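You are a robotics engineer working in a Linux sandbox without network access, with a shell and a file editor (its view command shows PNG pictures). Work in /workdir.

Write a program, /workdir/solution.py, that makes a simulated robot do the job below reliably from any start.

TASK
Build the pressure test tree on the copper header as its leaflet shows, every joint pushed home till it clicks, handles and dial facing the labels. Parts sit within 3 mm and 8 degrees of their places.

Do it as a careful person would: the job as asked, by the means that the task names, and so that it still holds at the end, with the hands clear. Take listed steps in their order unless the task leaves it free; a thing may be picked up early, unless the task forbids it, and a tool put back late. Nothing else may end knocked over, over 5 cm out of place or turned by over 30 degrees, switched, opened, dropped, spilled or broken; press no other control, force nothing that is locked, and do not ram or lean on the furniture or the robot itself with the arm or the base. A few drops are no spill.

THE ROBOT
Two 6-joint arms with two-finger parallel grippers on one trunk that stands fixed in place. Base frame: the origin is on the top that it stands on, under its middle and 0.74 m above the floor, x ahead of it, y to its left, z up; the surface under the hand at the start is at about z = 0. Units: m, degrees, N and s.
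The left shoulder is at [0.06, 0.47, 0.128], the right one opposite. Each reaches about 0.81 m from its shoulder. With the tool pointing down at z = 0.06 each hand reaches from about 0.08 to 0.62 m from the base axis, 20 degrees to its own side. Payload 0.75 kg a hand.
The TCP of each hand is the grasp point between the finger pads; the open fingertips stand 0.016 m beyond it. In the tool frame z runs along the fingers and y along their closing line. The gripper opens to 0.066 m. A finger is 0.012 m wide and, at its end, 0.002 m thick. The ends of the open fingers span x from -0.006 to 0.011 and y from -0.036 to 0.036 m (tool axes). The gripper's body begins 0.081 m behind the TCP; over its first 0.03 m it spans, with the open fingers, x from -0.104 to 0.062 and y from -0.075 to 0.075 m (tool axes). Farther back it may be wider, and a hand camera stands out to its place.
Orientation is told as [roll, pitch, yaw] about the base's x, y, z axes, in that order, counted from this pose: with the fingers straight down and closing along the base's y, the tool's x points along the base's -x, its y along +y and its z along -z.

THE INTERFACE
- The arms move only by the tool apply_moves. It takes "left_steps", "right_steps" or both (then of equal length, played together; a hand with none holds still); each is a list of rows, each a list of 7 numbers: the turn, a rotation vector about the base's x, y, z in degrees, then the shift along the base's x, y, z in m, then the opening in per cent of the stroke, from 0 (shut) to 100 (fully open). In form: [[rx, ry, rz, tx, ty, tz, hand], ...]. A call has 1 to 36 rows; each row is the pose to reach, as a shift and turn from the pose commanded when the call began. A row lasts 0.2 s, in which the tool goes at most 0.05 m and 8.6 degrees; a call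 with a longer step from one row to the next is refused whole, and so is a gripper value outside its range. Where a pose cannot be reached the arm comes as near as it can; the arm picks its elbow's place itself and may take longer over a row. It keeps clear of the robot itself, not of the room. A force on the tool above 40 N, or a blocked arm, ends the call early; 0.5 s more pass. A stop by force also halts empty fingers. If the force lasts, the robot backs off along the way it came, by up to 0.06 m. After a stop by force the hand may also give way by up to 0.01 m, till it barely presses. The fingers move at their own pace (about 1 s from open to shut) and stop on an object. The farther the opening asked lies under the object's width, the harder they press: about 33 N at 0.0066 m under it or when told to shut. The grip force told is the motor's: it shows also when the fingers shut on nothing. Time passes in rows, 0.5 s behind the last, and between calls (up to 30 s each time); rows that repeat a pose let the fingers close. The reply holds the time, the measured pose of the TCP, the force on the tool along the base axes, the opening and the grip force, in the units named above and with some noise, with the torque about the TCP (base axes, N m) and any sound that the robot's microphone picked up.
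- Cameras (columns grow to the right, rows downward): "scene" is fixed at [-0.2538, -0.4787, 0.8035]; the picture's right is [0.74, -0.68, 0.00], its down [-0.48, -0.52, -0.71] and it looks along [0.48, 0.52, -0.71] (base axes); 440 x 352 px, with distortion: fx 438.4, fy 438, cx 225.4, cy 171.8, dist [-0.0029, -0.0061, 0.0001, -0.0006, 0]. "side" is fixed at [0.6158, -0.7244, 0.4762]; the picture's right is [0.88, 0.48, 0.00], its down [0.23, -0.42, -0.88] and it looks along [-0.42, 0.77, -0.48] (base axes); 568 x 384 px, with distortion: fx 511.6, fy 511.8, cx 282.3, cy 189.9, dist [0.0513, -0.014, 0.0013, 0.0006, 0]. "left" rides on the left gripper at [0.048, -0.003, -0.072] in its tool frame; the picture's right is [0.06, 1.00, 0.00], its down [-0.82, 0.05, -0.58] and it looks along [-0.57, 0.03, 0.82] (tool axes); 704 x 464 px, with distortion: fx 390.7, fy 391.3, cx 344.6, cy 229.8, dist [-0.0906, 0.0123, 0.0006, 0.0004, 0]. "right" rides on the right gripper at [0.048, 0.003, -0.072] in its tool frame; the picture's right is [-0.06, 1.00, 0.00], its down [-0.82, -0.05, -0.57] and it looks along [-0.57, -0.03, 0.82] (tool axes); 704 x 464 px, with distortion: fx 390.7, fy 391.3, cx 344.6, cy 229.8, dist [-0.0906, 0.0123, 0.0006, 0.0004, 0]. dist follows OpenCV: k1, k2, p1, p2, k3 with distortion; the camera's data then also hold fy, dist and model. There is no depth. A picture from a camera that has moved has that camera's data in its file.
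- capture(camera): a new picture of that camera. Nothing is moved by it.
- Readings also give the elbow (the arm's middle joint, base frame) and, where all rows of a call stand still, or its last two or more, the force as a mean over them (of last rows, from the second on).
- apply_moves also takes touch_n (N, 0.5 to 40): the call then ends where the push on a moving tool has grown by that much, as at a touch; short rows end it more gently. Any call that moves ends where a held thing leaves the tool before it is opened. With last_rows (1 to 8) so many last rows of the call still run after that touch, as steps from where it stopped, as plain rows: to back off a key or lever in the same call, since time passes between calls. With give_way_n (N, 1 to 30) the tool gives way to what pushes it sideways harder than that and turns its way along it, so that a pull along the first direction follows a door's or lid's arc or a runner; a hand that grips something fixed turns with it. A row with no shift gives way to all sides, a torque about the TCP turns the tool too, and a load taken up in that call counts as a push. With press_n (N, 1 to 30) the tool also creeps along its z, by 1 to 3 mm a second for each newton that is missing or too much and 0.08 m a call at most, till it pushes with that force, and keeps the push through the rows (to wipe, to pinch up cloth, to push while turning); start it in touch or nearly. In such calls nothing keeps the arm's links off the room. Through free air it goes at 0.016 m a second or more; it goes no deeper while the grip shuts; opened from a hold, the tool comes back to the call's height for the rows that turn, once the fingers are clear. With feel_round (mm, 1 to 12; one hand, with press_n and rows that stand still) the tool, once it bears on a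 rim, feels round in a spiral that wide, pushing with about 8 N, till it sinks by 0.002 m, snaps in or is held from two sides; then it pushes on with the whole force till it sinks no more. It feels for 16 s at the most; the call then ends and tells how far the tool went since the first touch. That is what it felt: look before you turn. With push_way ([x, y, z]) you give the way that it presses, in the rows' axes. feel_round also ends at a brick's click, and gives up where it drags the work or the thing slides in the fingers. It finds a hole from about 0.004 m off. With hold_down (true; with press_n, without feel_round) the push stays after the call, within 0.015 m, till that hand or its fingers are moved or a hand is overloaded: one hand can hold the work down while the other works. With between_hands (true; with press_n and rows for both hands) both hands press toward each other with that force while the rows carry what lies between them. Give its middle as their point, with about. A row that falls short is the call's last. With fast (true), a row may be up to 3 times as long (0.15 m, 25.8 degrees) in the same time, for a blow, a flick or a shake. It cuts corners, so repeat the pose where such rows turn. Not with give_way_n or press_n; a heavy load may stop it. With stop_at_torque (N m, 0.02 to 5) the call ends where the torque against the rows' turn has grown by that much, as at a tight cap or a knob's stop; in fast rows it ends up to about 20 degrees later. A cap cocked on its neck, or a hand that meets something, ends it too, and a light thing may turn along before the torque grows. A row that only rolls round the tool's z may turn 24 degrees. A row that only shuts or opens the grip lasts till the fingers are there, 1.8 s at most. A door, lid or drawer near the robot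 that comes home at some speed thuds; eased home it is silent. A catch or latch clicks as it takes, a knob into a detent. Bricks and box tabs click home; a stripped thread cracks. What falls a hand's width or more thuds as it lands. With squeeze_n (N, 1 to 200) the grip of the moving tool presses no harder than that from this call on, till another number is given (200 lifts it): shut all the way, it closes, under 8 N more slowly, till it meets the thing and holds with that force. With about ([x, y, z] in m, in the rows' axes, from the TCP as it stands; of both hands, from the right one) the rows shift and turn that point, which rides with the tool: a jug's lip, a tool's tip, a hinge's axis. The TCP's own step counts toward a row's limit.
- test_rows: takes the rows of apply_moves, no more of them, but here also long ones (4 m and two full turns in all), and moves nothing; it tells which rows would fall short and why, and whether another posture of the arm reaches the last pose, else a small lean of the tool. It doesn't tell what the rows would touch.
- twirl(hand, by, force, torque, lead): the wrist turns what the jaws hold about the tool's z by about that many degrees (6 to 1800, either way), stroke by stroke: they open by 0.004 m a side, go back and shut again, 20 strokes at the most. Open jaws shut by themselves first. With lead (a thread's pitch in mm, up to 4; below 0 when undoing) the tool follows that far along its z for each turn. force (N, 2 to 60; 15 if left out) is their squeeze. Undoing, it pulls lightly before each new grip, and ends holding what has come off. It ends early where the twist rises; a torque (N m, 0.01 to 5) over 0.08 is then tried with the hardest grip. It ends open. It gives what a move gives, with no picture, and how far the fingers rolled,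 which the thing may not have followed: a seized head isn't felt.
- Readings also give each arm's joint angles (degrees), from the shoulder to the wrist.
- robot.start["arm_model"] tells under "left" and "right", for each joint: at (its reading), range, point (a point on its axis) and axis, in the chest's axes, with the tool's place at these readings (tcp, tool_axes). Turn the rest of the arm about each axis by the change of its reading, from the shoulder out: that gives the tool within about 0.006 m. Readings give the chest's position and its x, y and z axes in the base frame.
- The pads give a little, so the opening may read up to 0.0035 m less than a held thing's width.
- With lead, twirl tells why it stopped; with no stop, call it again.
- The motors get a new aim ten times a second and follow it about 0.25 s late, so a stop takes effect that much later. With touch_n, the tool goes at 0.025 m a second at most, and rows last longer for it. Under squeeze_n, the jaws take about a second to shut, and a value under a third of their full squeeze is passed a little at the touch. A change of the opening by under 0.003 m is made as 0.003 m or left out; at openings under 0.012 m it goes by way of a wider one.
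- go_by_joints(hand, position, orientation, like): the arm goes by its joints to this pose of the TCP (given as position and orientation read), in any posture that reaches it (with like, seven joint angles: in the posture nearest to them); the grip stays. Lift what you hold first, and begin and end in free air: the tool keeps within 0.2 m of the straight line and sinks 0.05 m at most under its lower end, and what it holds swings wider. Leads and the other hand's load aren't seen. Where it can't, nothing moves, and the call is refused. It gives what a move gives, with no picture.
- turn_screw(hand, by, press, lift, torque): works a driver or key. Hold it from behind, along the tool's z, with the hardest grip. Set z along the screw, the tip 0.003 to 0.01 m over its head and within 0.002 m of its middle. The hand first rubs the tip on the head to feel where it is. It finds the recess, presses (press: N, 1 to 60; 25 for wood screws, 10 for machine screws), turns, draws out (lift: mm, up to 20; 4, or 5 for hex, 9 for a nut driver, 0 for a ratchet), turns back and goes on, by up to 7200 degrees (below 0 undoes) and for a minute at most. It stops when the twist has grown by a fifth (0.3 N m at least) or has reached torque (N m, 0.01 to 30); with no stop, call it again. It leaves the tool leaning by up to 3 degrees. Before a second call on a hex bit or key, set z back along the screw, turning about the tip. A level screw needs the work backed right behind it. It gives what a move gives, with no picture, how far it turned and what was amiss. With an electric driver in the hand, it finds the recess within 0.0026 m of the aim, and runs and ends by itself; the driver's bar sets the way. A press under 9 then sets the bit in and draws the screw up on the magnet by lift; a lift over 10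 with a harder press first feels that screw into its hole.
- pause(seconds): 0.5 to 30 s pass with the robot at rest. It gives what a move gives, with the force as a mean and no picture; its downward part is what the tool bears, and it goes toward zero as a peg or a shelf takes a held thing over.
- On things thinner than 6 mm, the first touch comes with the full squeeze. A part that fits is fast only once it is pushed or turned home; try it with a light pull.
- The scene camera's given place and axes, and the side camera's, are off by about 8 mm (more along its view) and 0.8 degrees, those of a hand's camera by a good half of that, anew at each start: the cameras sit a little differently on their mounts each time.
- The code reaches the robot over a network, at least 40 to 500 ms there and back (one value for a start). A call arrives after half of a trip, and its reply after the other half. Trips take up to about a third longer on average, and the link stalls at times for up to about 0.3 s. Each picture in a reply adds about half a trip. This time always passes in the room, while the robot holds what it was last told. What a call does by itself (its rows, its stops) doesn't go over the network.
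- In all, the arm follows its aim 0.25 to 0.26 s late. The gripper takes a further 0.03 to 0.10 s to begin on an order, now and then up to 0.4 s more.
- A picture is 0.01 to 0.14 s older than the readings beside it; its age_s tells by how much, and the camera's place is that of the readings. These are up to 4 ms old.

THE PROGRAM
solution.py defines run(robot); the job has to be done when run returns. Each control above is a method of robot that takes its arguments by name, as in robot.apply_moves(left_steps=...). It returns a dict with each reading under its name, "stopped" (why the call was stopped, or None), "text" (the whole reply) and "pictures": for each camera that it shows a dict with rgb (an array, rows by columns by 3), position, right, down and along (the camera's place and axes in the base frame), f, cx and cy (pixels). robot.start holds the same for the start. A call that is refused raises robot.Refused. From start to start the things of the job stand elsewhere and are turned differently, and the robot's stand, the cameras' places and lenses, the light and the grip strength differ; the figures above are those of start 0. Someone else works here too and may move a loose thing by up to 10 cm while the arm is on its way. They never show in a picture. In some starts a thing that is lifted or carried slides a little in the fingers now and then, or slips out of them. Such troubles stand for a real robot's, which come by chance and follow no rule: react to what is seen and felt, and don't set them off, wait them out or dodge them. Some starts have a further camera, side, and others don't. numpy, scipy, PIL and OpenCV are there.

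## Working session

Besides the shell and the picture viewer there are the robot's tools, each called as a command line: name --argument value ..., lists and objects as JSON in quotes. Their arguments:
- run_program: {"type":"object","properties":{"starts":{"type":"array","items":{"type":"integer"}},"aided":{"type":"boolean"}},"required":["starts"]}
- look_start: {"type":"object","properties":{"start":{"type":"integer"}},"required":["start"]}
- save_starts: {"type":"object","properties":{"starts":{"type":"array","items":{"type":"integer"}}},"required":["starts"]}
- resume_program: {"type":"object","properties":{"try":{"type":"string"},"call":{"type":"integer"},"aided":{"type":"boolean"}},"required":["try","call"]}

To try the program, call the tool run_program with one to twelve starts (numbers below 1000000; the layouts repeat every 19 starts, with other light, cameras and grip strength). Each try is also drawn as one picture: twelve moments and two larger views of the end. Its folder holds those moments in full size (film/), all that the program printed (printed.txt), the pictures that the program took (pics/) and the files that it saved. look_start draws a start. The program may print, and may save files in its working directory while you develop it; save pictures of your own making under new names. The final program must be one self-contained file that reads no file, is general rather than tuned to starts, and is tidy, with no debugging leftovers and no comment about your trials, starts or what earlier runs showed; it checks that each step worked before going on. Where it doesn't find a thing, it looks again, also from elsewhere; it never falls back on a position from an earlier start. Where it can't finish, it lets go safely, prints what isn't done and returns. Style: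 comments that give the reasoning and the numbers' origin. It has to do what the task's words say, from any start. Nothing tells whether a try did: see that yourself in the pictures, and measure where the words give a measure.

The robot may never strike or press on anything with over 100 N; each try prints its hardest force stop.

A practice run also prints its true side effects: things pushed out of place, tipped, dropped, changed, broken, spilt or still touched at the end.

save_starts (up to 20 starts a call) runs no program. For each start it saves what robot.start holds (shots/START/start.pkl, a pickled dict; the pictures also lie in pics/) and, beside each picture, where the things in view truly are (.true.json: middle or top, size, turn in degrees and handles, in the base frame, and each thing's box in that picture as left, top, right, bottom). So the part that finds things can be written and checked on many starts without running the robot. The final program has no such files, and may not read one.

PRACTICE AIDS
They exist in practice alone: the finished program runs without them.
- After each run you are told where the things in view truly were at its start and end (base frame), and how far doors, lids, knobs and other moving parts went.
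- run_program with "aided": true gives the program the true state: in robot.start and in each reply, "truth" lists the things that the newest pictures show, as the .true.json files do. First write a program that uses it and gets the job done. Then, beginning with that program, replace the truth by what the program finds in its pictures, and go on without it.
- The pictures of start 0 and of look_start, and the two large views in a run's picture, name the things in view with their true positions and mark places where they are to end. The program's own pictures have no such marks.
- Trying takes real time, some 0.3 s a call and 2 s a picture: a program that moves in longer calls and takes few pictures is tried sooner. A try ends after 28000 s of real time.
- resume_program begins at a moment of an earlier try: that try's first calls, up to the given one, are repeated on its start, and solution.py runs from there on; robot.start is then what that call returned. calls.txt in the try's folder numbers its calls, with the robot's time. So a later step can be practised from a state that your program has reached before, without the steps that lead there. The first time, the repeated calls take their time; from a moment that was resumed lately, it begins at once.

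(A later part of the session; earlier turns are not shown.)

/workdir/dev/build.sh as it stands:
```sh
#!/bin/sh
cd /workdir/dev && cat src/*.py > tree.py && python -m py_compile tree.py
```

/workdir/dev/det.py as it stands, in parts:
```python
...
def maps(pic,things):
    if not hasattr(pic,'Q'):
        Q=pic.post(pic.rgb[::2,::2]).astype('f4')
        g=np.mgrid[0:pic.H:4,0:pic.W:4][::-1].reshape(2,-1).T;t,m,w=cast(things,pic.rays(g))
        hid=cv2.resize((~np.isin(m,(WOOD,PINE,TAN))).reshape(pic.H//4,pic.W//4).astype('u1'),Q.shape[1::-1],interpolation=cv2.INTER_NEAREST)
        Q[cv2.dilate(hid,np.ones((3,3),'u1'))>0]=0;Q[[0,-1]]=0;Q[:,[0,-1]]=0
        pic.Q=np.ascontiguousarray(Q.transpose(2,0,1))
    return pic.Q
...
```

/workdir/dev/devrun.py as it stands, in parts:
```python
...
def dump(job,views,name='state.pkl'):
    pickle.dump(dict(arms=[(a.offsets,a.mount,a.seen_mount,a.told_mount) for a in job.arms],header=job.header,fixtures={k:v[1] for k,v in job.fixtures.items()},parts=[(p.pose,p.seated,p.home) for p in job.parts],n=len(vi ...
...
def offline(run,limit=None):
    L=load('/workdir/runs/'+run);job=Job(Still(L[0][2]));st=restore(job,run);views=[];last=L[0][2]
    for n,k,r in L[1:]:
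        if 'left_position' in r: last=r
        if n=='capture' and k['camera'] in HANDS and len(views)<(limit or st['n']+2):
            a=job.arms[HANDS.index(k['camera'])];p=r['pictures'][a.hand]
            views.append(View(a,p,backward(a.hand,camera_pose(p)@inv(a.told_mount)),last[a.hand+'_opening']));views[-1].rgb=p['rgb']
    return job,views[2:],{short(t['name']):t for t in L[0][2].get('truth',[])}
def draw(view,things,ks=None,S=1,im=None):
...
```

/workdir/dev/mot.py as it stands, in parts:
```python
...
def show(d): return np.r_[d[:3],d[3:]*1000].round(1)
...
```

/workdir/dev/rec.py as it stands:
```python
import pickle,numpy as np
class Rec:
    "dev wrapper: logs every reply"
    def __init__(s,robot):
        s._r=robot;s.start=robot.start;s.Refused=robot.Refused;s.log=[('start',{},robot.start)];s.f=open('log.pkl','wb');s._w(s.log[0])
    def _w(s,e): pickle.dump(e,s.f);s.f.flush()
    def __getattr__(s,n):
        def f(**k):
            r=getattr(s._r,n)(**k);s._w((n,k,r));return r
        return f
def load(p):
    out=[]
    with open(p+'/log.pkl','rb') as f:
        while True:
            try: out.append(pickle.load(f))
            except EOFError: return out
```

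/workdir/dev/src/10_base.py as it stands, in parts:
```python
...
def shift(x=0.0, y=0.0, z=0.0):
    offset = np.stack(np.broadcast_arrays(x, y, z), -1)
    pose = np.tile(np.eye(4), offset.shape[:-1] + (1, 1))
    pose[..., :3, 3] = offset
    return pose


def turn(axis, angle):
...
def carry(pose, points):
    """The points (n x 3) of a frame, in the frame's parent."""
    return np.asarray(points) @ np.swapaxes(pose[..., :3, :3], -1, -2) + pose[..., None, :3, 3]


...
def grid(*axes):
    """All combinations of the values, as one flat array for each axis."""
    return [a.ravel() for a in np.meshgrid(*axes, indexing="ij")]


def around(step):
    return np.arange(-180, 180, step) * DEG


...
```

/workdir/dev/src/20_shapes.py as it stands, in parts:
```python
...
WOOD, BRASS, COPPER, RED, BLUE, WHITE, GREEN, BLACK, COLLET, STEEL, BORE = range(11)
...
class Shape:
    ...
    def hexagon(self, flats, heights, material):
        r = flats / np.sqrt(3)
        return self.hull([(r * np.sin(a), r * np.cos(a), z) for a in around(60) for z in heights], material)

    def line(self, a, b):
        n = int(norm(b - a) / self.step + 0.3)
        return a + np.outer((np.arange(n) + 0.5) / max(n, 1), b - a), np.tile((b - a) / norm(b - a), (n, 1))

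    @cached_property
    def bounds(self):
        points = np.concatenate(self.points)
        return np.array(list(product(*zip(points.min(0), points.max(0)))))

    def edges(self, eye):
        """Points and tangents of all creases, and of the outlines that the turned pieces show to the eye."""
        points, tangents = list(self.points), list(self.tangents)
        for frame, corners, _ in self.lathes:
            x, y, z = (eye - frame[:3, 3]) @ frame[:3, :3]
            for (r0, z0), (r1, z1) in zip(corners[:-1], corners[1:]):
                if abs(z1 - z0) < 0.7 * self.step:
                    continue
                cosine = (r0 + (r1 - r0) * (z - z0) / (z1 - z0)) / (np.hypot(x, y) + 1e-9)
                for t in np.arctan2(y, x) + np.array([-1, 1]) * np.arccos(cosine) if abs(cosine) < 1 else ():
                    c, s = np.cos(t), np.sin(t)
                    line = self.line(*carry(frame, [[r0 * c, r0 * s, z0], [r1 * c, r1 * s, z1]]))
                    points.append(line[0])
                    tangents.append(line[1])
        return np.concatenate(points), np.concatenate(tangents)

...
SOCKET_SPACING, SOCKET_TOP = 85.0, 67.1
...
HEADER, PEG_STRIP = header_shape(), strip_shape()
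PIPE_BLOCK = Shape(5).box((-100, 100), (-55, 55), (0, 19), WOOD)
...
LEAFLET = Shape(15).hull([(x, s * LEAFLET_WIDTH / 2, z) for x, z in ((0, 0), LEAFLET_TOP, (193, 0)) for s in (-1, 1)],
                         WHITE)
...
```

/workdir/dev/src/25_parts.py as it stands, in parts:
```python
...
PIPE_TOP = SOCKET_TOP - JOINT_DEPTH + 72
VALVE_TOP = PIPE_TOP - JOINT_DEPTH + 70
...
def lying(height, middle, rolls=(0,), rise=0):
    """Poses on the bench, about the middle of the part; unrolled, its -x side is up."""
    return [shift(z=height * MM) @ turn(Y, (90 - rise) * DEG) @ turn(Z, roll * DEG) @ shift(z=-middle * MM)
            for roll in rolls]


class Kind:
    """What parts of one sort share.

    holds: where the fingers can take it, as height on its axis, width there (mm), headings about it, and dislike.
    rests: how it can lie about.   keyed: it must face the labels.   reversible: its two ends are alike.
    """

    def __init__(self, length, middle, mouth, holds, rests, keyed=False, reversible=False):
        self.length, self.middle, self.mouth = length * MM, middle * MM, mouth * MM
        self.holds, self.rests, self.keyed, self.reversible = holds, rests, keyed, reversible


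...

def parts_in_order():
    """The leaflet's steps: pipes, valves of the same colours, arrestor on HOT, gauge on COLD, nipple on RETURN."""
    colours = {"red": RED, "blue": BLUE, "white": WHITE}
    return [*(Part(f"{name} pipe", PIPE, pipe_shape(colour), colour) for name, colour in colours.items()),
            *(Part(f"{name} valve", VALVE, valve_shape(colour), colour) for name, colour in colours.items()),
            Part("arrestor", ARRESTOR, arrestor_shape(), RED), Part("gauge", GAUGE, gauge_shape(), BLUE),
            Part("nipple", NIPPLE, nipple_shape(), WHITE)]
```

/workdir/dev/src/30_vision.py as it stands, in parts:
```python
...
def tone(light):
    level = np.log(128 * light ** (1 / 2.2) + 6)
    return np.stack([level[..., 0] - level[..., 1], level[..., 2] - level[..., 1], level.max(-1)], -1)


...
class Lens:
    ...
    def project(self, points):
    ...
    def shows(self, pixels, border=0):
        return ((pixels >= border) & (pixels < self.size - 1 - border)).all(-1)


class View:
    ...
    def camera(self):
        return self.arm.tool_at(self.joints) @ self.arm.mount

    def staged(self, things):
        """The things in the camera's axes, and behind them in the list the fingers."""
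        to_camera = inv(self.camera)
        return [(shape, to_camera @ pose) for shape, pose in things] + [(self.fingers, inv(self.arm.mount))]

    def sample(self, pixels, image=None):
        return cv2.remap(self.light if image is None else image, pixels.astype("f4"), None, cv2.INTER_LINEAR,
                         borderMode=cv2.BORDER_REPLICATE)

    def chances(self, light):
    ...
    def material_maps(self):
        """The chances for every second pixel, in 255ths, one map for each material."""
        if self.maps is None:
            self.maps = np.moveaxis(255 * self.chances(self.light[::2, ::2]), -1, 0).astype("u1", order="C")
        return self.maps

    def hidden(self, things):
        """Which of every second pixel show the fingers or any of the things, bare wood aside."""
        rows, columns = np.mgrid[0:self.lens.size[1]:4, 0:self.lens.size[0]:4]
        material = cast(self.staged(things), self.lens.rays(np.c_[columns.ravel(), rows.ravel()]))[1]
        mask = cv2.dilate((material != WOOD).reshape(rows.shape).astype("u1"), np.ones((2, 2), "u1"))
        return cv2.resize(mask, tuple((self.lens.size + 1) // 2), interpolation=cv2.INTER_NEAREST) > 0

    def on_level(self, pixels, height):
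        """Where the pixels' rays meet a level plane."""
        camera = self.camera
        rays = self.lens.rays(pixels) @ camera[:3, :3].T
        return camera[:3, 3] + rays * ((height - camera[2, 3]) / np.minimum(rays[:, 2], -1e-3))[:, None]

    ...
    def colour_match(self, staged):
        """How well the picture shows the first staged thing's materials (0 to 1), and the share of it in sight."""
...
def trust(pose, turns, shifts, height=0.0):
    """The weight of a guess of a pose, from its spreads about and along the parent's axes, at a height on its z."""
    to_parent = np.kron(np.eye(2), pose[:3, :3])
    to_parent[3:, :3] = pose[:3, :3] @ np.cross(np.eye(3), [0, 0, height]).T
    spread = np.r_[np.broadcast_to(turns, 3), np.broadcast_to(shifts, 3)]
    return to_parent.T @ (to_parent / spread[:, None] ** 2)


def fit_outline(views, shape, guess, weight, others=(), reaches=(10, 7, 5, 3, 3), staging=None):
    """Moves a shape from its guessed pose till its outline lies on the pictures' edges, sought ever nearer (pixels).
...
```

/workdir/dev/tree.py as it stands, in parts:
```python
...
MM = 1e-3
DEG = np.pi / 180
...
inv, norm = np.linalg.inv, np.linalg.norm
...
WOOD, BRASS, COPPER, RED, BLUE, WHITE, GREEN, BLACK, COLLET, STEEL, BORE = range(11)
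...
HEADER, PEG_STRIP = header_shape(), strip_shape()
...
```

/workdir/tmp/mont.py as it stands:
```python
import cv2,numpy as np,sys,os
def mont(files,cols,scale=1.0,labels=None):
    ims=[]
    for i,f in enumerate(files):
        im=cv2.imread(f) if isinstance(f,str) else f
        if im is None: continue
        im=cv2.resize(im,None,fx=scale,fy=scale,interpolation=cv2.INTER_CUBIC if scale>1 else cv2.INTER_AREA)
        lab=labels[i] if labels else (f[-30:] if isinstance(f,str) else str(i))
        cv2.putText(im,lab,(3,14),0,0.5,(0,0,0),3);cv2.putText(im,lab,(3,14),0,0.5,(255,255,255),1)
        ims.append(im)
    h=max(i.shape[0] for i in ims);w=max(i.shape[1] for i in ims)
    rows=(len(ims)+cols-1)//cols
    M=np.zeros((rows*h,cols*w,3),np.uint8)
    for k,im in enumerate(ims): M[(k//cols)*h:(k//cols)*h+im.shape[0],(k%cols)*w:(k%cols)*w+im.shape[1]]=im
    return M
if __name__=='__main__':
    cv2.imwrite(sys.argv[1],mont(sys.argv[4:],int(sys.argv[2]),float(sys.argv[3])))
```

View /workdir/tmp/a.png

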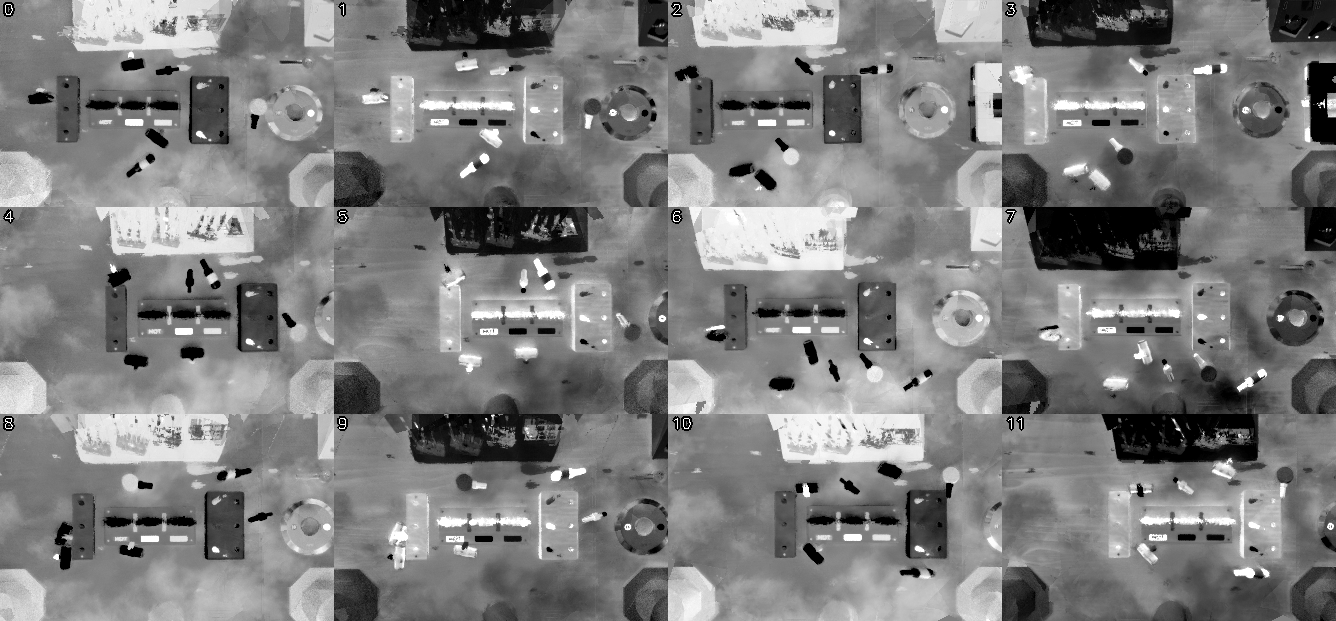

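```bash
cd /workdir/dev; export OMP_NUM_THREADS=1 OPENBLAS_NUM_THREADS=1
cat > src/60_search.py <<'E'
# ----------------------------------------------------------------------------------------------------------- search

MAP_CORNER, MAP_STEP, MAP_SIZE = np.array([0, -0.6]), 3 * MM, (210, 420)


def warmth_map(views, height):
    """The bench from above, at a height: how much redder than blue it looks, as the median of all pictures."""
    places = np.c_[np.c_[tuple(grid(*map(np.arange, MAP_SIZE)))] * MAP_STEP + MAP_CORNER, np.full(np.prod(MAP_SIZE), height)]
    layers = np.full((len(views), len(places)), np.nan, "f4")
    for layer, view in zip(layers, views):
        seen = carry(inv(view.camera), places)
        pixels = view.lens.project(seen)
        shown = np.flatnonzero(view.lens.shows(pixels) & (norm(seen, axis=1) < 0.5) & (seen[:, Z] > 0.05))
        columns, rows = pixels[shown].round().astype(int).T
        warmth = (tone(view.light[rows, columns]) - view.wood) @ [1, -1, 0]
        layer[shown] = np.where(view.arm.blind[rows // 2, columns // 2], np.nan, warmth)
    layers[0, np.isnan(layers).all(0)] = 0
    return np.nanmedian(layers, 0).reshape(MAP_SIZE)


def find_border(warmth, corners, heading):
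    """The level pose at which the map is warmer to the left of a line of corners (mm) than to its right.

    Its weakest side decides, so that one strong edge cannot stand in for the rest. Gives the pose and that contrast.
    """
    corners = np.c_[corners, np.zeros(len(corners))] * MM
    sides = np.diff(corners, axis=0)
    left = np.cross([0, 0, 1], sides / norm(sides, axis=1, keepdims=True))
    line = corners[:-1, None] + np.linspace(0.08, 0.92, 8)[:, None] * sides[:, None]
    probes = line + np.array([7, 2.5, -2.5, -7])[:, None, None, None] * MM * left[:, None]
    best, spans = shift(0.3, 0.03) @ turn(Z, heading), ((0.26, 0.5, 8 * DEG), (8 * MM, 8 * MM, 4 * DEG))
    for span, counts in zip(spans, ((87, 167, 5), (17, 17, 17))):
        x, y, yaw = grid(*(np.linspace(-s, s, n) for s, n in zip(span, counts)))
        poses, scores = shift(x, y) @ best @ turn(Z, yaw), []
        for some in np.array_split(poses, 10):
            cells = ((carry(some, probes.reshape(-1, 3))[..., 1::-1] - MAP_CORNER[::-1]) / MAP_STEP).astype("f4")
            values = cv2.remap(warmth, cells, None, cv2.INTER_LINEAR).reshape(-1, *probes.shape[:3])
            contrast = np.clip(values[:, :2] - values[:, :1:-1], -0.3, 0.3).mean((1, 3))
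            scores.append(np.c_[contrast.min(1), contrast.mean(1)])
        scores = np.concatenate(scores)
        best, contrast = poses[scores.sum(1).argmax()], scores[scores.sum(1).argmax(), 0]
    return best, contrast


def rectangle(shape):
    (x0, y0, _), (x1, y1, _) = shape.bounds[[0, -1]] / MM
    return [(x0, y0), (x1, y0), (x1, y1), (x0, y1), (x0, y0)]


def guess_poses(view, maps, part):
    """The likeliest poses of a part in one picture, with their scores.

    Each way in which it can rest is tried at every heading, wherever the colour of its first probes shows.
    """
    probes = [(part.stack if material is None else material, points, wanted) for material, points, wanted in part.kind.probes]
    rows, columns = np.nonzero(cv2.blur(maps[probes[0][0]], (2, 2)) > 127)
    if not len(rows):
        return []
    to_camera, key, found = inv(view.camera), probes[0][1].mean(0), []
    for rest in part.kind.rests:
        turned = turn(Z, around(12)) @ rest
        keys = carry(turned, [key])[:, 0]
        seeds = view.on_level(2 * np.c_[columns, rows], keys[0, Z])
        seeds = seeds[(norm(seeds - view.camera[:3, 3], axis=1) < 0.45) & (seeds[:, X] < 0.6)]
        seeds = seeds[np.unique((seeds[:, :2] // (4 * MM)) @ [1000, 1], return_index=True)[1]]
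        seed, yaw = grid(np.arange(len(seeds)), np.arange(len(turned)))
        scores, seen = np.ones(len(seed)), carry(to_camera, seeds).astype("f4")
        for material, points, wanted in probes[1:] + probes[:1]:
            offsets = ((carry(turned, points) - keys[:, None]) @ to_camera[:3, :3].T).astype("f4")
            index = np.clip(view.lens.project(seen[seed, None] + offsets[yaw]) + 1, 0, view.lens.size - 1).astype(int) // 2
            share = maps[material][index[..., 1], index[..., 0]].mean(1) / 255
            share = share if wanted else 1 - share
            seed, yaw, scores = (a[share > 0.2] for a in (seed, yaw, scores * share ** (1 / len(probes))))
        found += [(scores[i], shift(*(seeds[seed[i]] - keys[yaw[i]])) @ turned[yaw[i]]) for i in np.argsort(-scores)[:30]]
    kept = []
    for score, pose in sorted(found, key=lambda guess: -guess[0]):
        if score > 0.35 and len(kept) < 3 and not any(part.alike(pose, other) for _, other in kept):
            kept.append((score, pose))
    return kept


def views_of(point, views, first, count):
    """The first view, and others that show the point from directions as different as may be."""
    def direction(view):
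        return (point - view.camera[:3, 3]) / norm(point - view.camera[:3, 3])

    showing, chosen = [view for view in views if view.shows(point) and view is not first], [first]
    while showing and len(chosen) < count:
        apart = [min(norm(direction(view) - direction(other)) for other in chosen) - 2 * norm(point - view.camera[:3, 3])
                 for view in showing]
        chosen.append(showing.pop(int(np.argmax(apart))))
    return chosen


def match(views, shape, pose, others):
    """How well the colours in the pictures suit the shape at this pose, and how much of it they show."""
    matches, shares = np.transpose([view.colour_match(view.staged([(shape, pose), *others])) for view in views])
    return matches @ shares / (shares.sum() + 1e-9), shares.sum()


def find_part(part, views, maps, others, enough):
    """The part's pose, or None. A guess from one picture counts only as far as outline and colours fit in several."""
    guesses = [(score, pose, view) for view, own in zip(views, maps) for score, pose in guess_poses(view, own, part)]
    best, tried = None, []
    for _, guess, view in sorted(guesses, key=lambda guess: -guess[0]):
        if len(tried) >= 14 or enough > 0.7:
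            break
        if sum(part.alike(guess, other) for other in tried) >= 2:
            continue
        tried.append(guess)
        pose, _, found, _ = fit_outline([view], part.shape, guess, trust(guess, 9 * DEG, 6 * MM, part.kind.middle), others)
        if found < 0.4:
            continue
        several = views_of(part.middle(pose), views, view, 4)
        pose, _, found, _ = fit_outline(several, part.shape, pose, trust(pose, 9 * DEG, 6 * MM, part.kind.middle), others)
        colours, shown = match(several, part.shape, pose, others)
        score = found * np.sqrt(colours) * min(1, shown / 1.5)
        if score > enough and part.lowest(pose) > -4 * MM:
            best, enough = pose, score
    part.score = enough
    return best


E
python - <<'E'
import re
p='/workdir/dev/src/25_parts.py';s=open(p).read()
a=s.index('class Kind:');b=s.index('def parts_in_order')
s=s[:a]+'''def on_axis(low, high):
    return np.outer(np.linspace(low, high, 8), [0, 0, MM])


class Kind:
    """What parts of one sort share.

    holds: where the fingers can take it, as height on its axis, width there (mm), headings about it, and dislike.
    rests: how it can lie about.   keyed: it must face the labels.   reversible: its two ends are alike.
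    probes: points in it that show a material (None: its own colour) from any side, or that must not.
    """

    def __init__(self, length, middle, mouth, holds, rests, probes, keyed=False, reversible=False):
        self.length, self.middle, self.mouth = length * MM, middle * MM, mouth * MM
        self.holds, self.rests, self.probes, self.keyed, self.reversible = holds, rests, probes, keyed, reversible


ANY_SIDE, FACES, RIM = around(15), np.array([-90, 90]) * DEG, np.array([0, 180]) * DEG
PIPE = Kind(72, 36, SOCKET_TOP, [(58, 15.9, ANY_SIDE, 0), (42, 15.9, ANY_SIDE, 0.2)], [np.eye(4), *lying(8, 36)],
            [(None, on_axis(24, 62), True), (None, on_axis(80, 90), False)], reversible=True)
VALVE = Kind(70, 35, PIPE_TOP, [(35, 30.2, ANY_SIDE, 0), (13, 27, ANY_SIDE, 0.3), (57, 27, ANY_SIDE, 0.4)],
             [np.eye(4), *lying(15, 35, (-72, -50, -25, 0, 25, 50, 72))],
             [(None, np.linspace((-24, -17, 35), (-24, 17, 35), 8) * MM, True), (BRASS, on_axis(8, 22), True),
              (BRASS, on_axis(48, 62), True)], keyed=True, reversible=True)
ARRESTOR = Kind(98, 60, VALVE_TOP, [(55, 26.1, ANY_SIDE, 0), (75, 26.1, ANY_SIDE, 0.3)], lying(13, 60),
                [(BLACK, on_axis(55, 77), True), (COPPER, on_axis(4, 46), True), (COPPER, on_axis(85, 94), True)])
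GAUGE = Kind(92, 66, VALVE_TOP, [(66, 51, RIM, 0), (70, 22, FACES, 0)], lying(11, 66, (0, 180)),
             [(BRASS, on_axis(3, 33), True), (WOOD, on_axis(46, 86), False), (BRASS, on_axis(46, 86), False),
              (BLACK, carry(turn(X, around(45)), [[0, 0.025, 0]])[:, 0] + [0, 0, 0.066], True)], keyed=True)
NIPPLE = Kind(69, 38, VALVE_TOP, [(38, 24, ANY_SIDE, 0)], lying(11, 38, rise=6),
              [(GREEN, on_axis(60, 67), True), (BRASS, on_axis(3, 28), True), (BRASS, on_axis(32, 54), True)])


class Part:
    def __init__(self, name, kind, shape, stack):
        self.name, self.kind, self.shape, self.stack = name, kind, shape, stack
        self.pose = None                            # None while it is not known where it is
        self.seated = self.home = False

    def middle(self, pose=None):
        return (self.pose if pose is None else pose)[..., :3, :] @ [0, 0, self.kind.middle, 1]

    def lowest(self, pose):
        return carry(pose, self.shape.skin)[..., Z].min(-1)

    def alike(self, a, b):
        return norm(self.middle(a) - self.middle(b)) < 12 * MM and abs(a[:3, Z] @ b[:3, Z]) > 0.85


'''+s[b:]
open(p,'w').write(s)
p='/workdir/dev/src/20_shapes.py';s=open(p).read()
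s=s.replace('''    def edges(self, eye):''','''    @cached_property
    def skin(self):
        """Points of its edges, about 5 mm apart."""
        points = np.concatenate(self.points)
        return points[np.unique(points // (5 * MM), axis=0, return_index=True)[1]]

    def edges(self, eye):''')
open(p,'w').write(s)
p='/workdir/dev/src/30_vision.py';s=open(p).read()
s=s.replace('''    def sample(self, pixels, image=None):
        return cv2.remap(self.light if image is None else image, pixels.astype("f4"), None, cv2.INTER_LINEAR,
                         borderMode=cv2.BORDER_REPLICATE)
''','''    def shows(self, point):
        seen = carry(inv(self.camera), [point])[0]
        pixel = self.lens.project(seen)
        return (0.04 < seen[Z] and norm(seen) < 0.42 and self.lens.shows(pixel, 20)
                and not self.arm.blind[int(pixel[1]) // 2, int(pixel[0]) // 2])

    def sample(self, pixels):
        return cv2.remap(self.light, pixels.astype("f4"), None, cv2.INTER_LINEAR, borderMode=cv2.BORDER_REPLICATE)
''')
open(p,'w').write(s)
p='/workdir/dev/devrun.py';s=open(p).read()
s=s.replace("    return job,views[2:],","    for a,v in zip(job.arms,views[:2]): a.blind=cv2.dilate(v.hidden([]).astype('u1'),np.ones((15,15),'u1'))>0\n    return job,views[2:],")
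open(p,'w').write(s)
E
./build.sh
cat > /workdir/tmp/t1.py <<'E'
import sys; sys.path.insert(0,'/workdir/dev');sys.path.insert(0,'/workdir/tmp')
from devrun import *
CEN={'pipe':(0,0,36),'valve':(-6.5,0,35),'arrestor':(0,0,49),'gauge':(0,0,46),'nipple':(0,0,34.5)}
def centre(n,M): return M[:3]@np.r_[np.array(CEN[n.split()[-1]])*MM,1]
for run in sys.argv[1:]:
    job,views,truth=offline(run);t=time.process_time();hy=job.header[1,3]
    out=[]
    W=warmth_map(views,.015)
    for nm,sh in (('block',PIPE_BLOCK),('strip',PEG_STRIP)):
        P,c=find_border(W,rectangle(sh),0);job.fixtures[nm]=(sh,P);out.append(f'{nm} {((P[:2,3]-job.header[:2,3])*1000).round()} {P[1,0]/DEG:.1f} c{c:.2f}')
    P,c=find_border(warmth_map(views,0),[(15,-210),(0,-210),(0,-70),(0,70),(0,210),(15,210)],0);tl=truth.get('leaflet')
    out.append(f'leaflet {((P@[.0965,0,0,1])[:2]*1000).round()} {P[1,0]/DEG:.1f} c{c:.2f} true {tl and (tl["centre"][:2],tl["yaw"]+90)}');job.fixtures['leaflet']=(LEAFLET,P);del job.fixtures['unseen']
    print(run,*out,'cpu',round(time.process_time()-t))
    things=list(job.fixtures.values());maps=[v.material_maps()*~v.hidden(things) for v in views];out=[]
    for p in job.parts:
        t=time.process_time();p.pose=find_part(p,views,maps,things,.2)
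        tr=truth.get(p.name)
        out.append(f'{p.name}: '+('None' if p.pose is None else f'{p.score:.2f} {((centre(p.name,p.pose)-tr["centre"])*1000).round() if tr else "?"}')+f' {time.process_time()-t:.0f}s')
        if p.pose is not None: things.append((p.shape,p.pose))
    print('   ','; '.join(out))
    pickle.dump(({k:v[1] for k,v in job.fixtures.items()},[p.pose for p in job.parts]),open(f'/workdir/runs/{run}/found.pkl','wb'))
E
cd /workdir; (python tmp/t1.py 016_start0 016_start8 017_start2{0,1,2,3,4} > tmp/o1.txt 2>&1 & python tmp/t1.py 017_start{25,26,28,29,30,31,33} > tmp/o2.txt 2>&1; wait); cat tmp/o1.txt tmp/o2.txt
```

```text
016_start0 block [ 65. -13.] 4.5 c0.06 strip [-85. -69.] -9.9 c0.06 leaflet [571.  56.] 2.5 c0.11 true ([0.566, 0.058], 2.0) cpu 2
    red pipe: 0.52 [ 1. -0. -2.] 1s; blue pipe: 0.49 [ 1.  1. -1.] 1s; white pipe: None 1s; red valve: 0.67 [ 2.  1. -1.] 2s; blue valve: 0.53 [ 3.  2. -1.] 2s; white valve: 0.62 [ 1.  2. -1.] 2s; arrestor: 0.67 [ 1. -1.  0.] 1s; gauge: None 1s; nipple: 0.70 [2. 1. 2.] 0s
016_start8 block [  -9. -224.] -3.0 c0.11 strip [-10. 197.] 2.5 c0.11 leaflet [553.  34.] 0.0 c0.18 true ([0.541, 0.03], 0.0) cpu 2
    red pipe: None 1s; blue pipe: 0.48 [ 9.  0. -4.] 1s; white pipe: 0.31 [  76. -484.  -31.] 1s; red valve: 0.79 [ 9.  2. -1.] 1s; blue valve: 0.67 [10. -0.  0.] 3s; white valve: 0.65 [11.  2. -1.] 4s; arrestor: 0.60 [10.  3.  1.] 2s; gauge: None 2s; nipple: 0.69 [10.  1.  0.] 0s
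017_start20 block [ -13. -222.] 0.0 c0.09 strip [ -9. 198.] -1.5 c0.09 leaflet [579.  72.] 2.0 c0.16 true ([0.575, 0.07], 2.0) cpu 2
    red pipe: 0.77 [ 3. -3. -2.] 0s; blue pipe: 0.65 [ 2. -2. -2.] 1s; white pipe: 0.21 [ -25. -595.   -2.] 1s; red valve: 0.69 [ 2. -2. -1.] 3s; blue valve: 0.63 [ 3. -4.  0.] 3s; white valve: 0.57 [ 4. -2.  1.] 3s; arrestor: 0.67 [ 2.  0. -1.] 1s; gauge: None 2s; nipple: 0.66 [ 1. -3. -1.] 0s
017_start21 block [  -8. -223.] -1.0 c0.12 strip [-89.  79.] 6.5 c0.08 leaflet [591. 207.] 1.0 c0.24 true ([0.589, 0.2], 0.0) cpu 2
    red pipe: None 1s; blue pipe: 0.82 [ 2.  3. -3.] 1s; white pipe: 0.50 [ 2.  4. -1.] 1s; red valve: 0.71 [-1.  4. -2.] 1s; blue valve: 0.53 [-0.  2.  0.] 2s; white valve: 0.64 [0. 2. 0.] 3s; arrestor: 0.56 [4. 6. 1.] 1s; gauge: None 2s; nipple: 0.67 [ 2.  4. -1.] 1s
017_start22 block [ 89. -31.] 10.9 c0.09 strip [-10. 197.] 1.5 c0.11 leaflet [593.  56.] 1.0 c0.25 true ([0.589, 0.05], 0.0) cpu 2
    red pipe: 0.61 [ 4.  2. -1.] 1s; blue pipe: 0.50 [3. 2. 0.] 2s; white pipe: 0.44 [5. 2. 1.] 1s; red valve: 0.71 [3. 4. 1.] 1s; blue valve: 0.75 [ 2.  3. -1.] 1s; white valve: 0.72 [ 1.  2. -2.] 2s; arrestor: 0.78 [ 2.  1. -1.] 1s; gauge: None 2s; nipple: 0.56 [4. 1. 1.] 0s
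017_start23 block [  86. -116.] 1.5 c0.11 strip [ 86. -89.] 5.5 c0.10 leaflet [589. -43.] 0.5 c0.27 true ([0.589, -0.05], 0.0) cpu 2
    red pipe: 0.57 [-1.  0. -0.] 2s; blue pipe: 0.58 [-1.  0. -0.] 2s; white pipe: 0.33 [-1.  2. -0.] 1s; red valve: 0.66 [-5. -1. -1.] 2s; blue valve: 0.72 [-4.  2. -0.] 1s; white valve: 0.53 [-3.  0. -1.] 3s; arrestor: 0.75 [-0.  3.  0.] 0s; gauge: None 3s; nipple: 0.70 [-3.  2.  0.] 0s
017_start24 block [ -13. -221.] 0.0 c0.10 strip [-10. 196.] 5.0 c0.11 leaflet [592.  -3.] 0.0 c0.22 true None cpu 2
    red pipe: 0.76 [ 0. -2. -2.] 0s; blue pipe: 0.78 [ 0. -2. -1.] 1s; white pipe: None 1s; red valve: 0.58 [ 1. -3.  0.] 2s; blue valve: 0.57 [ 1. -3. -1.] 3s; white valve: 0.70 [ 2. -3. -1.] 1s; arrestor: 0.73 [-3. -3.  0.] 0s; gauge: None 2s; nipple: 0.64 [ 1. -3. -0.] 0s
017_start25 block [   2. -119.] 0.0 c0.03 strip [ 18. 199.] 2.5 c0.09 leaflet [579.  53.] 0.5 c0.17 true ([0.574, 0.045], 0.0) cpu 2
    red pipe: 0.48 [ 3.  5. -2.] 2s; blue pipe: 0.50 [ 3.  3. -2.] 2s; white pipe: 0.52 [ 3.  4. -0.] 2s; red valve: 0.68 [1. 2. 0.] 3s; blue valve: 0.63 [-0.  2. -0.] 2s; white valve: 0.59 [0. 5. 1.] 4s; arrestor: 0.74 [ 6.  5. -0.] 0s; gauge: None 2s; nipple: 0.56 [ 3.  3. -1.] 0s
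017_start26 block [ 36. 118.] 1.0 c0.08 strip [-133.   74.] 9.9 c0.09 leaflet [539. 188.] 0.0 c0.22 true ([0.535, 0.185], 0.0) cpu 2
    red pipe: 0.57 [ 0. -0. -1.] 2s; blue pipe: 0.55 [ 1. -1. -2.] 2s; white pipe: 0.54 [ 1. -0. -1.] 2s; red valve: 0.68 [ 1. -0. -0.] 2s; blue valve: 0.64 [1. 1. 0.] 2s; white valve: 0.59 [-0. -0. -1.] 4s; arrestor: 0.48 [ 1.  1. -1.] 1s; gauge: None 2s; nipple: 0.60 [ 2. -1. -1.] 1s
017_start28 block [ -98. -223.] -0.5 c0.10 strip [-11. 200.] 2.0 c0.12 leaflet [575. 145.] -0.5 c0.19 true ([0.575, 0.148], -2.0) cpu 2
    red pipe: 0.55 [-4. -3.  1.] 2s; blue pipe: 0.71 [-2. -4. -1.] 1s; white pipe: None 1s; red valve: 0.69 [-1. -3. -1.] 2s; blue valve: 0.66 [-1. -4. -0.] 2s; white valve: 0.60 [-2. -4. -1.] 3s; arrestor: 0.66 [-2. -5.  0.] 2s; gauge: None 2s; nipple: 0.49 [-2. -2.  2.] 1s
017_start29 block [ -11. -220.] -5.5 c0.11 strip [ 80. -89.] 8.0 c0.09 leaflet [580. -30.] 2.0 c0.21 true ([0.578, -0.027], 2.0) cpu 2
    red pipe: 0.72 [-2. -3. -3.] 0s; blue pipe: None 1s; white pipe: None 1s; red valve: 0.72 [ 2. -2. -3.] 1s; blue valve: 0.69 [-1. -3. -0.] 3s; white valve: 0.50 [-1. -0. -2.] 3s; arrestor: 0.67 [-0. -2. -0.] 2s; gauge: None 2s; nipple: 0.71 [-1. -3. -1.] 0s
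017_start30 block [  -9. -223.] -2.5 c0.10 strip [ 85. -81.] 9.9 c0.05 leaflet [585.  52.] 0.5 c0.20 true ([0.589, 0.05], 0.0) cpu 2
    red pipe: 0.78 [-4.  2. -0.] 1s; blue pipe: 0.81 [-4.  2. -1.] 0s; white pipe: None 1s; red valve: 0.73 [-6.  1. -1.] 1s; blue valve: 0.71 [-6.  2. -1.] 1s; white valve: 0.59 [-5.  1.  0.] 2s; arrestor: 0.76 [-3.  0. -0.] 0s; gauge: None 2s; nipple: 0.69 [-3.  2.  1.] 0s
017_start31 block [ 59. -23.] -4.0 c0.09 strip [ 62. -10.] -5.5 c0.09 leaflet [568.  71.] 3.5 c0.15 true ([0.564, 0.072], 3.0) cpu 2
    red pipe: 0.53 [ 1.  1. -1.] 2s; blue pipe: None 2s; white pipe: 0.41 [247. -20. -29.] 1s; red valve: 0.71 [ 0. -1.  0.] 1s; blue valve: 0.54 [ 1. -1. -1.] 3s; white valve: 0.74 [ 1. -1. -1.] 1s; arrestor: 0.69 [ 2.  0. -1.] 2s; gauge: None 3s; nipple: 0.66 [-0. -1.  2.] 0s
017_start33 block [  82. -127.] -5.5 c0.10 strip [  86. -104.] -4.0 c0.07 leaflet [587. -54.] -0.5 c0.25 true ([0.585, -0.053], -1.0) cpu 2
    red pipe: 0.61 [-0. -2. -1.] 2s; blue pipe: None 1s; white pipe: 0.43 [177. -15.   0.] 1s; red valve: 0.64 [-0. -3. -1.] 3s; blue valve: 0.72 [-1. -2. -0.] 1s; white valve: 0.58 [-1. -2. -1.] 3s; arrestor: 0.60 [ 0. -0.  0.] 1s; gauge: None 2s; nipple: 0.65 [-0. -3. -0.] 1s
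```

```bash
cd /workdir/dev; export OMP_NUM_THREADS=1 OPENBLAS_NUM_THREADS=1
python - <<'E'
p='/workdir/dev/src/60_search.py';s=open(p).read()
s=s.replace("contrast = np.clip(values[:, :2] - values[:, :1:-1], -0.3, 0.3).mean((1, 3))","contrast = np.clip(values[:, :2] - values[:, :1:-1], -0.12, 0.12).mean((1, 3))")
s=s.replace("""    Its weakest side decides, so that one strong edge cannot stand in for the rest. Gives the pose and that contrast.
""","""    Contrast counts up to 0.12, half of what pine has against the bench, and most on the weakest side, so that a
    gaudy part or one strong edge cannot stand in for the rest. Gives the pose and that weakest contrast.
""")
a=s.index('def guess_poses');b=s.index('def views_of')
s=s[:a]+'''def probe(view, maps, materials, wanted, seen):
    """For each row of points in the camera's axes, the share that shows one of the materials (or, unwanted, none)."""
    index = np.clip(view.lens.project(seen) + 1, 0, view.lens.size - 1).astype(int) // 2
    share = sum(maps[material][index[..., 1], index[..., 0]].mean(-1) for material in materials) / 255
    return share if wanted else 1 - share


def guess_poses(view, maps, part):
    """The likeliest poses of a part in one picture, with their scores.

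    Each way in which it can rest is tried at every heading, wherever the colour of its first probes shows.
    """
    (colour,), keys, _ = part.probes[0]
    rows, columns = np.nonzero(cv2.blur(maps[colour], (2, 2)) > 127)
    if not len(rows):
        return []
    to_camera, kept = inv(view.camera), []
    for rests in part.kind.rests:
        found = []
        for rest in rests:
            turned = turn(Z, around(12)) @ rest
            key = carry(turned, keys).mean(1)
            seeds = view.on_level(2 * np.c_[columns, rows], key[0, Z])
            seeds = seeds[(norm(seeds - view.camera[:3, 3], axis=1) < 0.45) & (seeds[:, X] < 0.6)]
            seeds = seeds[np.unique((seeds[:, :2] // (4 * MM)) @ [1000, 1], return_index=True)[1]]
            seed, yaw = grid(np.arange(len(seeds)), np.arange(len(turned)))
            scores, seen = np.ones(len(seed)), carry(to_camera, seeds).astype("f4")
            for materials, points, wanted in part.probes[::-1]:
                offsets = ((carry(turned, points) - key[:, None]) @ to_camera[:3, :3].T).astype("f4")
                share = probe(view, maps, materials, wanted, seen[seed, None] + offsets[yaw])
                seed, yaw, scores = (a[share > 0.2] for a in (seed, yaw, scores * abs(share) ** (1 / len(part.probes))))
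            found += [(scores[i], shift(*(seeds[seed[i]] - key[yaw[i]])) @ turned[yaw[i]]) for i in np.argsort(-scores)[:150]]
        found.sort(key=lambda guess: -guess[0])
        for _ in range(3):
            if found and found[0][0] > 0.35:
                kept.append(found[0])
                again = part.alike(np.array([pose for _, pose in found]), found[0][1])
                found = [guess for guess, same in zip(found, again) if not same]
    return kept


def rank_guesses(part, views, maps):
    """Guesses (pose and picture) from all pictures, first those that the other pictures bear out."""
    guesses = [(score, pose, view) for view, own in zip(views, maps) for score, pose in guess_poses(view, own, part)]
    if not guesses:
        return []
    poses, total, count = np.array([guess[1] for guess in guesses]), 0, 1
    for view, own in zip(views, maps):
        shares = [probe(view, own, materials, wanted, carry(inv(view.camera) @ poses, points))
                  for materials, points, wanted in part.probes]
        shown = view.shows(part.middle(poses))
        total, count = total + shown * abs(np.prod(shares, 0)) ** (1 / len(shares)), count + shown
    ranks = np.array([guess[0] for guess in guesses]) * (0.2 + total / count)
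    return [guesses[i][1:] for i in np.argsort(-ranks)]


'''+s[b:]
s=s.replace('''    guesses = [(score, pose, view) for view, own in zip(views, maps) for score, pose in guess_poses(view, own, part)]
    best, tried = None, []
    for _, guess, view in sorted(guesses, key=lambda guess: -guess[0]):''','''    best, tried = None, []
    for guess, view in rank_guesses(part, views, maps):''')
open(p,'w').write(s)
p='/workdir/dev/src/25_parts.py';s=open(p).read()
s=s.replace("[np.eye(4), *lying(8, 36)]","[STANDING, lying(8, 36)]").replace("[np.eye(4), *lying(15, 35, (-72, -50, -25, 0, 25, 50, 72))]","[STANDING, lying(15, 35, (-72, -50, -25, 0, 25, 50, 72))]")
s=s.replace("lying(13, 60),","[lying(13, 60)],").replace("lying(11, 66, (0, 180)),","[lying(11, 66, (0, 180))],").replace("lying(11, 38, rise=6),","[lying(11, 38, rise=6)],")
s=s.replace("ANY_SIDE, FACES, RIM =","STANDING = [np.eye(4)]\nANY_SIDE, FACES, RIM =")
s=s.replace('''(BRASS, on_axis(3, 33), True), (WOOD, on_axis(46, 86), False), (BRASS, on_axis(46, 86), False),
              (BLACK, carry(turn(X, around(45)), [[0, 0.025, 0]])[:, 0] + [0, 0, 0.066], True)]''','''(BRASS, on_axis(3, 33), True), (BRASS, on_axis(-14, -8), False),
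              ((BLACK, WHITE), carry(turn(X, around(45)), [[0, 0.018, 0]])[:, 0] + [0, 0, 0.066], True)]''')
s=s.replace('''        self.seated = self.home = False
''','''        self.seated = self.home = False
        self.probes = [(np.ravel(stack if materials is None else materials), *rest) for materials, *rest in kind.probes]
''')
s=s.replace("return norm(self.middle(a) - self.middle(b)) < 12 * MM and abs(a[:3, Z] @ b[:3, Z]) > 0.85","return (norm(self.middle(a) - self.middle(b), axis=-1) < 12 * MM) & (abs(a[..., :3, Z] @ b[:3, Z]) > 0.85)")
open(p,'w').write(s)
p='/workdir/dev/src/30_vision.py';s=open(p).read()
a=s.index('    def shows(self, point):');b=s.index('    def sample')
s=s[:a]+'''    def shows(self, points):
        """Whether points are near enough, in the picture and not behind the open fingers."""
        seen = carry(inv(self.camera), np.reshape(points, (-1, 3)))
        pixels = self.lens.project(seen)
        columns, rows = np.clip(pixels, 0, self.lens.size - 1).astype(int).T // 2
        shown = (seen[:, Z] > 0.04) & (norm(seen, axis=1) < 0.42) & self.lens.shows(pixels, 20) & ~self.arm.blind[rows, columns]
        return shown.reshape(np.shape(points)[:-1])

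'''+s[b:]
open(p,'w').write(s)
E
./build.sh
cat > /workdir/tmp/all1.sh <<'E'
cd /workdir; export OMP_NUM_THREADS=1 OPENBLAS_NUM_THREADS=1
(python $1 016_start0 016_start8 017_start2{0,1,2,3,4} > tmp/o1.txt 2>&1 & python $1 017_start{25,26,28,29,30,31,33} > tmp/o2.txt 2>&1; wait); cat tmp/o1.txt tmp/o2.txt
E
sed -i 's/{((centre(p.name,p.pose)-tr\["centre"\])\*1000).round() if tr else "?"}/{round(norm((centre(p.name,p.pose)-tr["centre"]-[job.header[0,3]-.3,hy-round(hy*20)\/20,0])*1000)) if tr else "?"}/; s/{p.name}: /{p.name[:1]}{p.name.split()[-1][:1]} /' /workdir/tmp/t1.py
bash /workdir/tmp/all1.sh tmp/t1.py
```

```text
016_start0 block [  30. -220.] 1.0 c0.05 strip [ -8. 198.] 0.0 c0.07 leaflet [572.  57.] 2.5 c0.08 true ([0.566, 0.058], 2.0) cpu 2
    rp 0.73 2 0s; bp 0.54 1 1s; wp 0.51 1 1s; rv 0.64 1 2s; bv 0.50 2 2s; wv 0.67 2 3s; aa 0.71 3 1s; gg None 1s; nn 0.74 1 0s
016_start8 block [ -10. -224.] -2.0 c0.06 strip [-10. 197.] 2.5 c0.09 leaflet [552.  35.] 0.5 c0.10 true ([0.541, 0.03], 0.0) cpu 2
    rp 0.75 1 1s; bp 0.66 1 2s; wp 0.51 1 1s; rv 0.79 2 1s; bv 0.68 2 3s; wv 0.65 1 4s; aa 0.60 2 2s; gg None 3s; nn 0.69 1 0s
017_start20 block [ -11. -222.] 0.0 c0.05 strip [ -8. 198.] -1.0 c0.08 leaflet [579.  71.] 2.5 c0.09 true ([0.575, 0.07], 2.0) cpu 2
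    rp 0.78 3 0s; bp 0.66 2 1s; wp 0.61 2 2s; rv 0.69 2 3s; bv 0.63 2 3s; wv 0.57 2 3s; aa 0.65 3 2s; gg None 2s; nn 0.66 1 1s
017_start21 block [  -7. -223.] 1.5 c0.09 strip [-13. 193.] -4.5 c0.05 leaflet [592. 207.] 0.5 c0.12 true ([0.589, 0.2], 0.0) cpu 2
    rp 0.71 2 1s; bp 0.83 1 0s; wp 0.51 3 2s; rv 0.71 4 1s; bv 0.64 2 3s; wv 0.66 2 4s; aa 0.56 5 2s; gg None 2s; nn 0.69 3 0s
017_start22 block [ 89. -73.] -4.5 c0.04 strip [-11. 197.] 0.5 c0.08 leaflet [592.  56.] 1.0 c0.11 true ([0.589, 0.05], 0.0) cpu 2
    rp 0.59 3 1s; bp 0.55 2 2s; wp 0.56 1 2s; rv 0.73 2 1s; bv 0.78 1 1s; wv 0.72 2 2s; aa 0.68 2 3s; gg None 2s; nn 0.56 3 0s
017_start23 block [  85. -117.] 1.5 c0.05 strip [ 85. -88.] 5.5 c0.07 leaflet [587. -44.] 0.5 c0.12 true ([0.589, -0.05], 0.0) cpu 2
    rp 0.58 2 2s; bp 0.59 2 1s; wp 0.34 2 1s; rv 0.63 3 3s; bv 0.71 2 1s; wv 0.53 1 3s; aa 0.76 3 0s; gg None 3s; nn 0.70 1 0s
017_start24 block [ -12. -222.] -0.5 c0.07 strip [-10. 197.] 5.0 c0.07 leaflet [592.  -4.] 0.0 c0.12 true None cpu 2
    rp 0.76 2 1s; bp 0.73 1 0s; wp 0.27 882 1s; rv 0.60 2 3s; bv 0.57 1 4s; wv 0.74 1 1s; aa 0.73 4 0s; gg None 2s; nn 0.64 0 1s
017_start25 block [   5. -119.] 4.5 c0.04 strip [ 18. 199.] 3.0 c0.06 leaflet [581.  53.] 0.5 c0.10 true ([0.574, 0.045], 0.0) cpu 2
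    rp 0.58 3 2s; bp 0.59 2 1s; wp 0.50 2 2s; rv 0.64 1 3s; bv 0.63 2 3s; wv 0.68 2 5s; aa 0.74 5 0s; gg None 1s; nn 0.57 1 1s
017_start26 block [ 38. 119.] 3.0 c0.04 strip [ -8. 196.] 1.5 c0.06 leaflet [540. 188.] 0.5 c0.11 true ([0.535, 0.185], 0.0) cpu 2
    rp 0.54 2 2s; bp 0.59 2 2s; wp 0.58 1 2s; rv 0.76 1 1s; bv 0.64 1 3s; wv 0.65 1 4s; aa 0.48 1 1s; gg None 2s; nn 0.60 1 1s
017_start28 block [ -97. -224.] 0.0 c0.05 strip [-12. 200.] 1.5 c0.10 leaflet [574. 145.] -0.5 c0.11 true ([0.575, 0.148], -2.0) cpu 2
    rp 0.53 2 1s; bp 0.68 1 1s; wp 0.41 2 1s; rv 0.63 1 2s; bv 0.71 1 1s; wv 0.62 2 3s; aa 0.61 2 2s; gg None 2s; nn 0.49 3 1s
017_start29 block [ -12. -221.] 0.0 c0.05 strip [ -7. 201.] 4.5 c0.08 leaflet [579. -28.] 2.5 c0.11 true ([0.578, -0.027], 2.0) cpu 2
    rp 0.70 2 0s; bp 0.81 3 0s; wp None 1s; rv 0.72 4 1s; bv 0.73 1 1s; wv 0.50 3 3s; aa 0.67 1 2s; gg None 2s; nn 0.70 1 1s
017_start30 block [ -9. 217.] -4.5 c0.06 strip [-12. 195.] 6.0 c0.05 leaflet [585.  52.] 0.0 c0.10 true ([0.589, 0.05], 0.0) cpu 2
    rp 0.52 1 1s; bp 0.57 1 1s; wp 0.34 1 1s; rv 0.82 2 1s; bv 0.77 1 1s; wv 0.60 1 3s; aa 0.76 2 1s; gg None 3s; nn 0.69 2 0s
017_start31 block [  82. -222.] 0.0 c0.04 strip [-11. 198.] -2.5 c0.06 leaflet [567.  70.] 3.0 c0.09 true ([0.564, 0.072], 3.0) cpu 2
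    rp 0.77 3 0s; bp 0.53 1 2s; wp 0.58 1 1s; rv 0.71 1 1s; bv 0.58 1 3s; wv 0.76 1 1s; aa 0.64 2 2s; gg None 2s; nn 0.70 2 0s
017_start33 block [  84. -125.] -6.5 c0.05 strip [-10. 199.] -1.0 c0.08 leaflet [587. -53.] -0.5 c0.12 true ([0.585, -0.053], -1.0) cpu 2
    rp 0.55 2 1s; bp 0.53 1 2s; wp 0.37 0 1s; rv 0.62 0 3s; bv 0.72 1 3s; wv 0.58 1 3s; aa 0.60 2 2s; gg None 2s; nn 0.64 1 1s
```

```bash
cd /workdir; export OMP_NUM_THREADS=1 OPENBLAS_NUM_THREADS=1
cat > /workdir/tmp/t2.py <<'E'
import sys; sys.path.insert(0,'/workdir/dev');sys.path.insert(0,'/workdir/tmp')
from devrun import *
from mont import mont
ims=[]
for run in ('017_start23','017_start25','017_start33'):
    job,views,truth=offline(run);W=warmth_map(views,.015)
    im=cv2.cvtColor(cv2.resize(np.clip(128+W*300,0,255).astype('u1'),None,fx=3,fy=3,interpolation=cv2.INTER_LINEAR),cv2.COLOR_GRAY2BGR)
    for sh,off in((PIPE_BLOCK,(-.01,-.2246)),(PEG_STRIP,(-.009,.205))):
        c=carry(job.header@shift(*off),np.c_[rectangle(sh),np.zeros(5)]*MM)[:,:2];cv2.polylines(im,[(((c-MAP_CORNER)/MAP_STEP+.5)*3)[:,::-1].astype('i4')],0,(0,0,255))
    ims.append(im[100:500,200:1100])
    g=job.parts[7];things=[(HEADER,job.header)];maps=[v.material_maps()*~v.hidden(things) for v in views]
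    print(truth['gauge']['centre'])
    for pose,v in rank_guesses(g,views,maps)[:3]:
        P,_,f,_=fit_outline([v],g.shape,pose,trust(pose,9*DEG,6*MM,.066),things);sv=views_of(g.middle(P),views,v,4)
        P2,_,f2,_=fit_outline(sv,g.shape,P,trust(P,9*DEG,6*MM,.066),things)
        print(g.middle(pose)*1000,pose[2,0],f,f2,match(sv,g.shape,P2,things),g.lowest(P2))
cv2.imwrite('/workdir/tmp/a.png',mont(ims,1))
E
python tmp/t2.py
```

```text
[0.261, -0.381, 0.011]
[ 244.92 -393.64   11.  ] -1.0 0.41800565 0.4615336 (np.float64(0.07930128473280103), np.float64(3.9634782608695653)) -0.000516649260726549
[ 242.74 -396.26   11.  ] -1.0 0.4833953 0.45489457 (np.float64(0.0871413144996466), np.float64(4.0)) -0.00043137276714072005
[ 240.57 -396.27   11.  ] -1.0 0.4233974 0.46099454 (np.float64(0.07914709212983845), np.float64(3.9634146341463414)) -0.000541360286240123
[0.254, -0.282, 0.011]
[ 261.9  -304.67   11.  ] -1.0 0.33732995 0.363362 (np.float64(0.05996436563780418), np.float64(3.6226194217473284)) 0.0006929108763999436
[ 265.21 -298.83   11.  ] -1.0 0.44097644 0.37195337 (np.float64(0.06018710911913971), np.float64(3.6188603246060893)) 0.0004522877173951303
[ 264.28 -305.42   11.  ] -1.0 0.37575692 0.36689693 (np.float64(0.05972628679013827), np.float64(3.6190964404153045)) 0.0003276088175127676
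[0.418, -0.343, 0.011]
[ 440.39 -344.83   11.  ] -1.0 0.49127534 0.4713398 (np.float64(0.08329057774128909), np.float64(3.952314165497896)) -0.00328436004070007
[ 435.9  -350.81   11.  ] -1.0 0.5669868 0.47231308 (np.float64(0.08327878103390071), np.float64(3.952180028129395)) -0.003363182963037935
[ 439.01 -352.23   11.  ] -1.0 0.56898975 0.47358933 (np.float64(0.08586087894121737), np.float64(3.4755570409982175)) -0.003444268875434031
```

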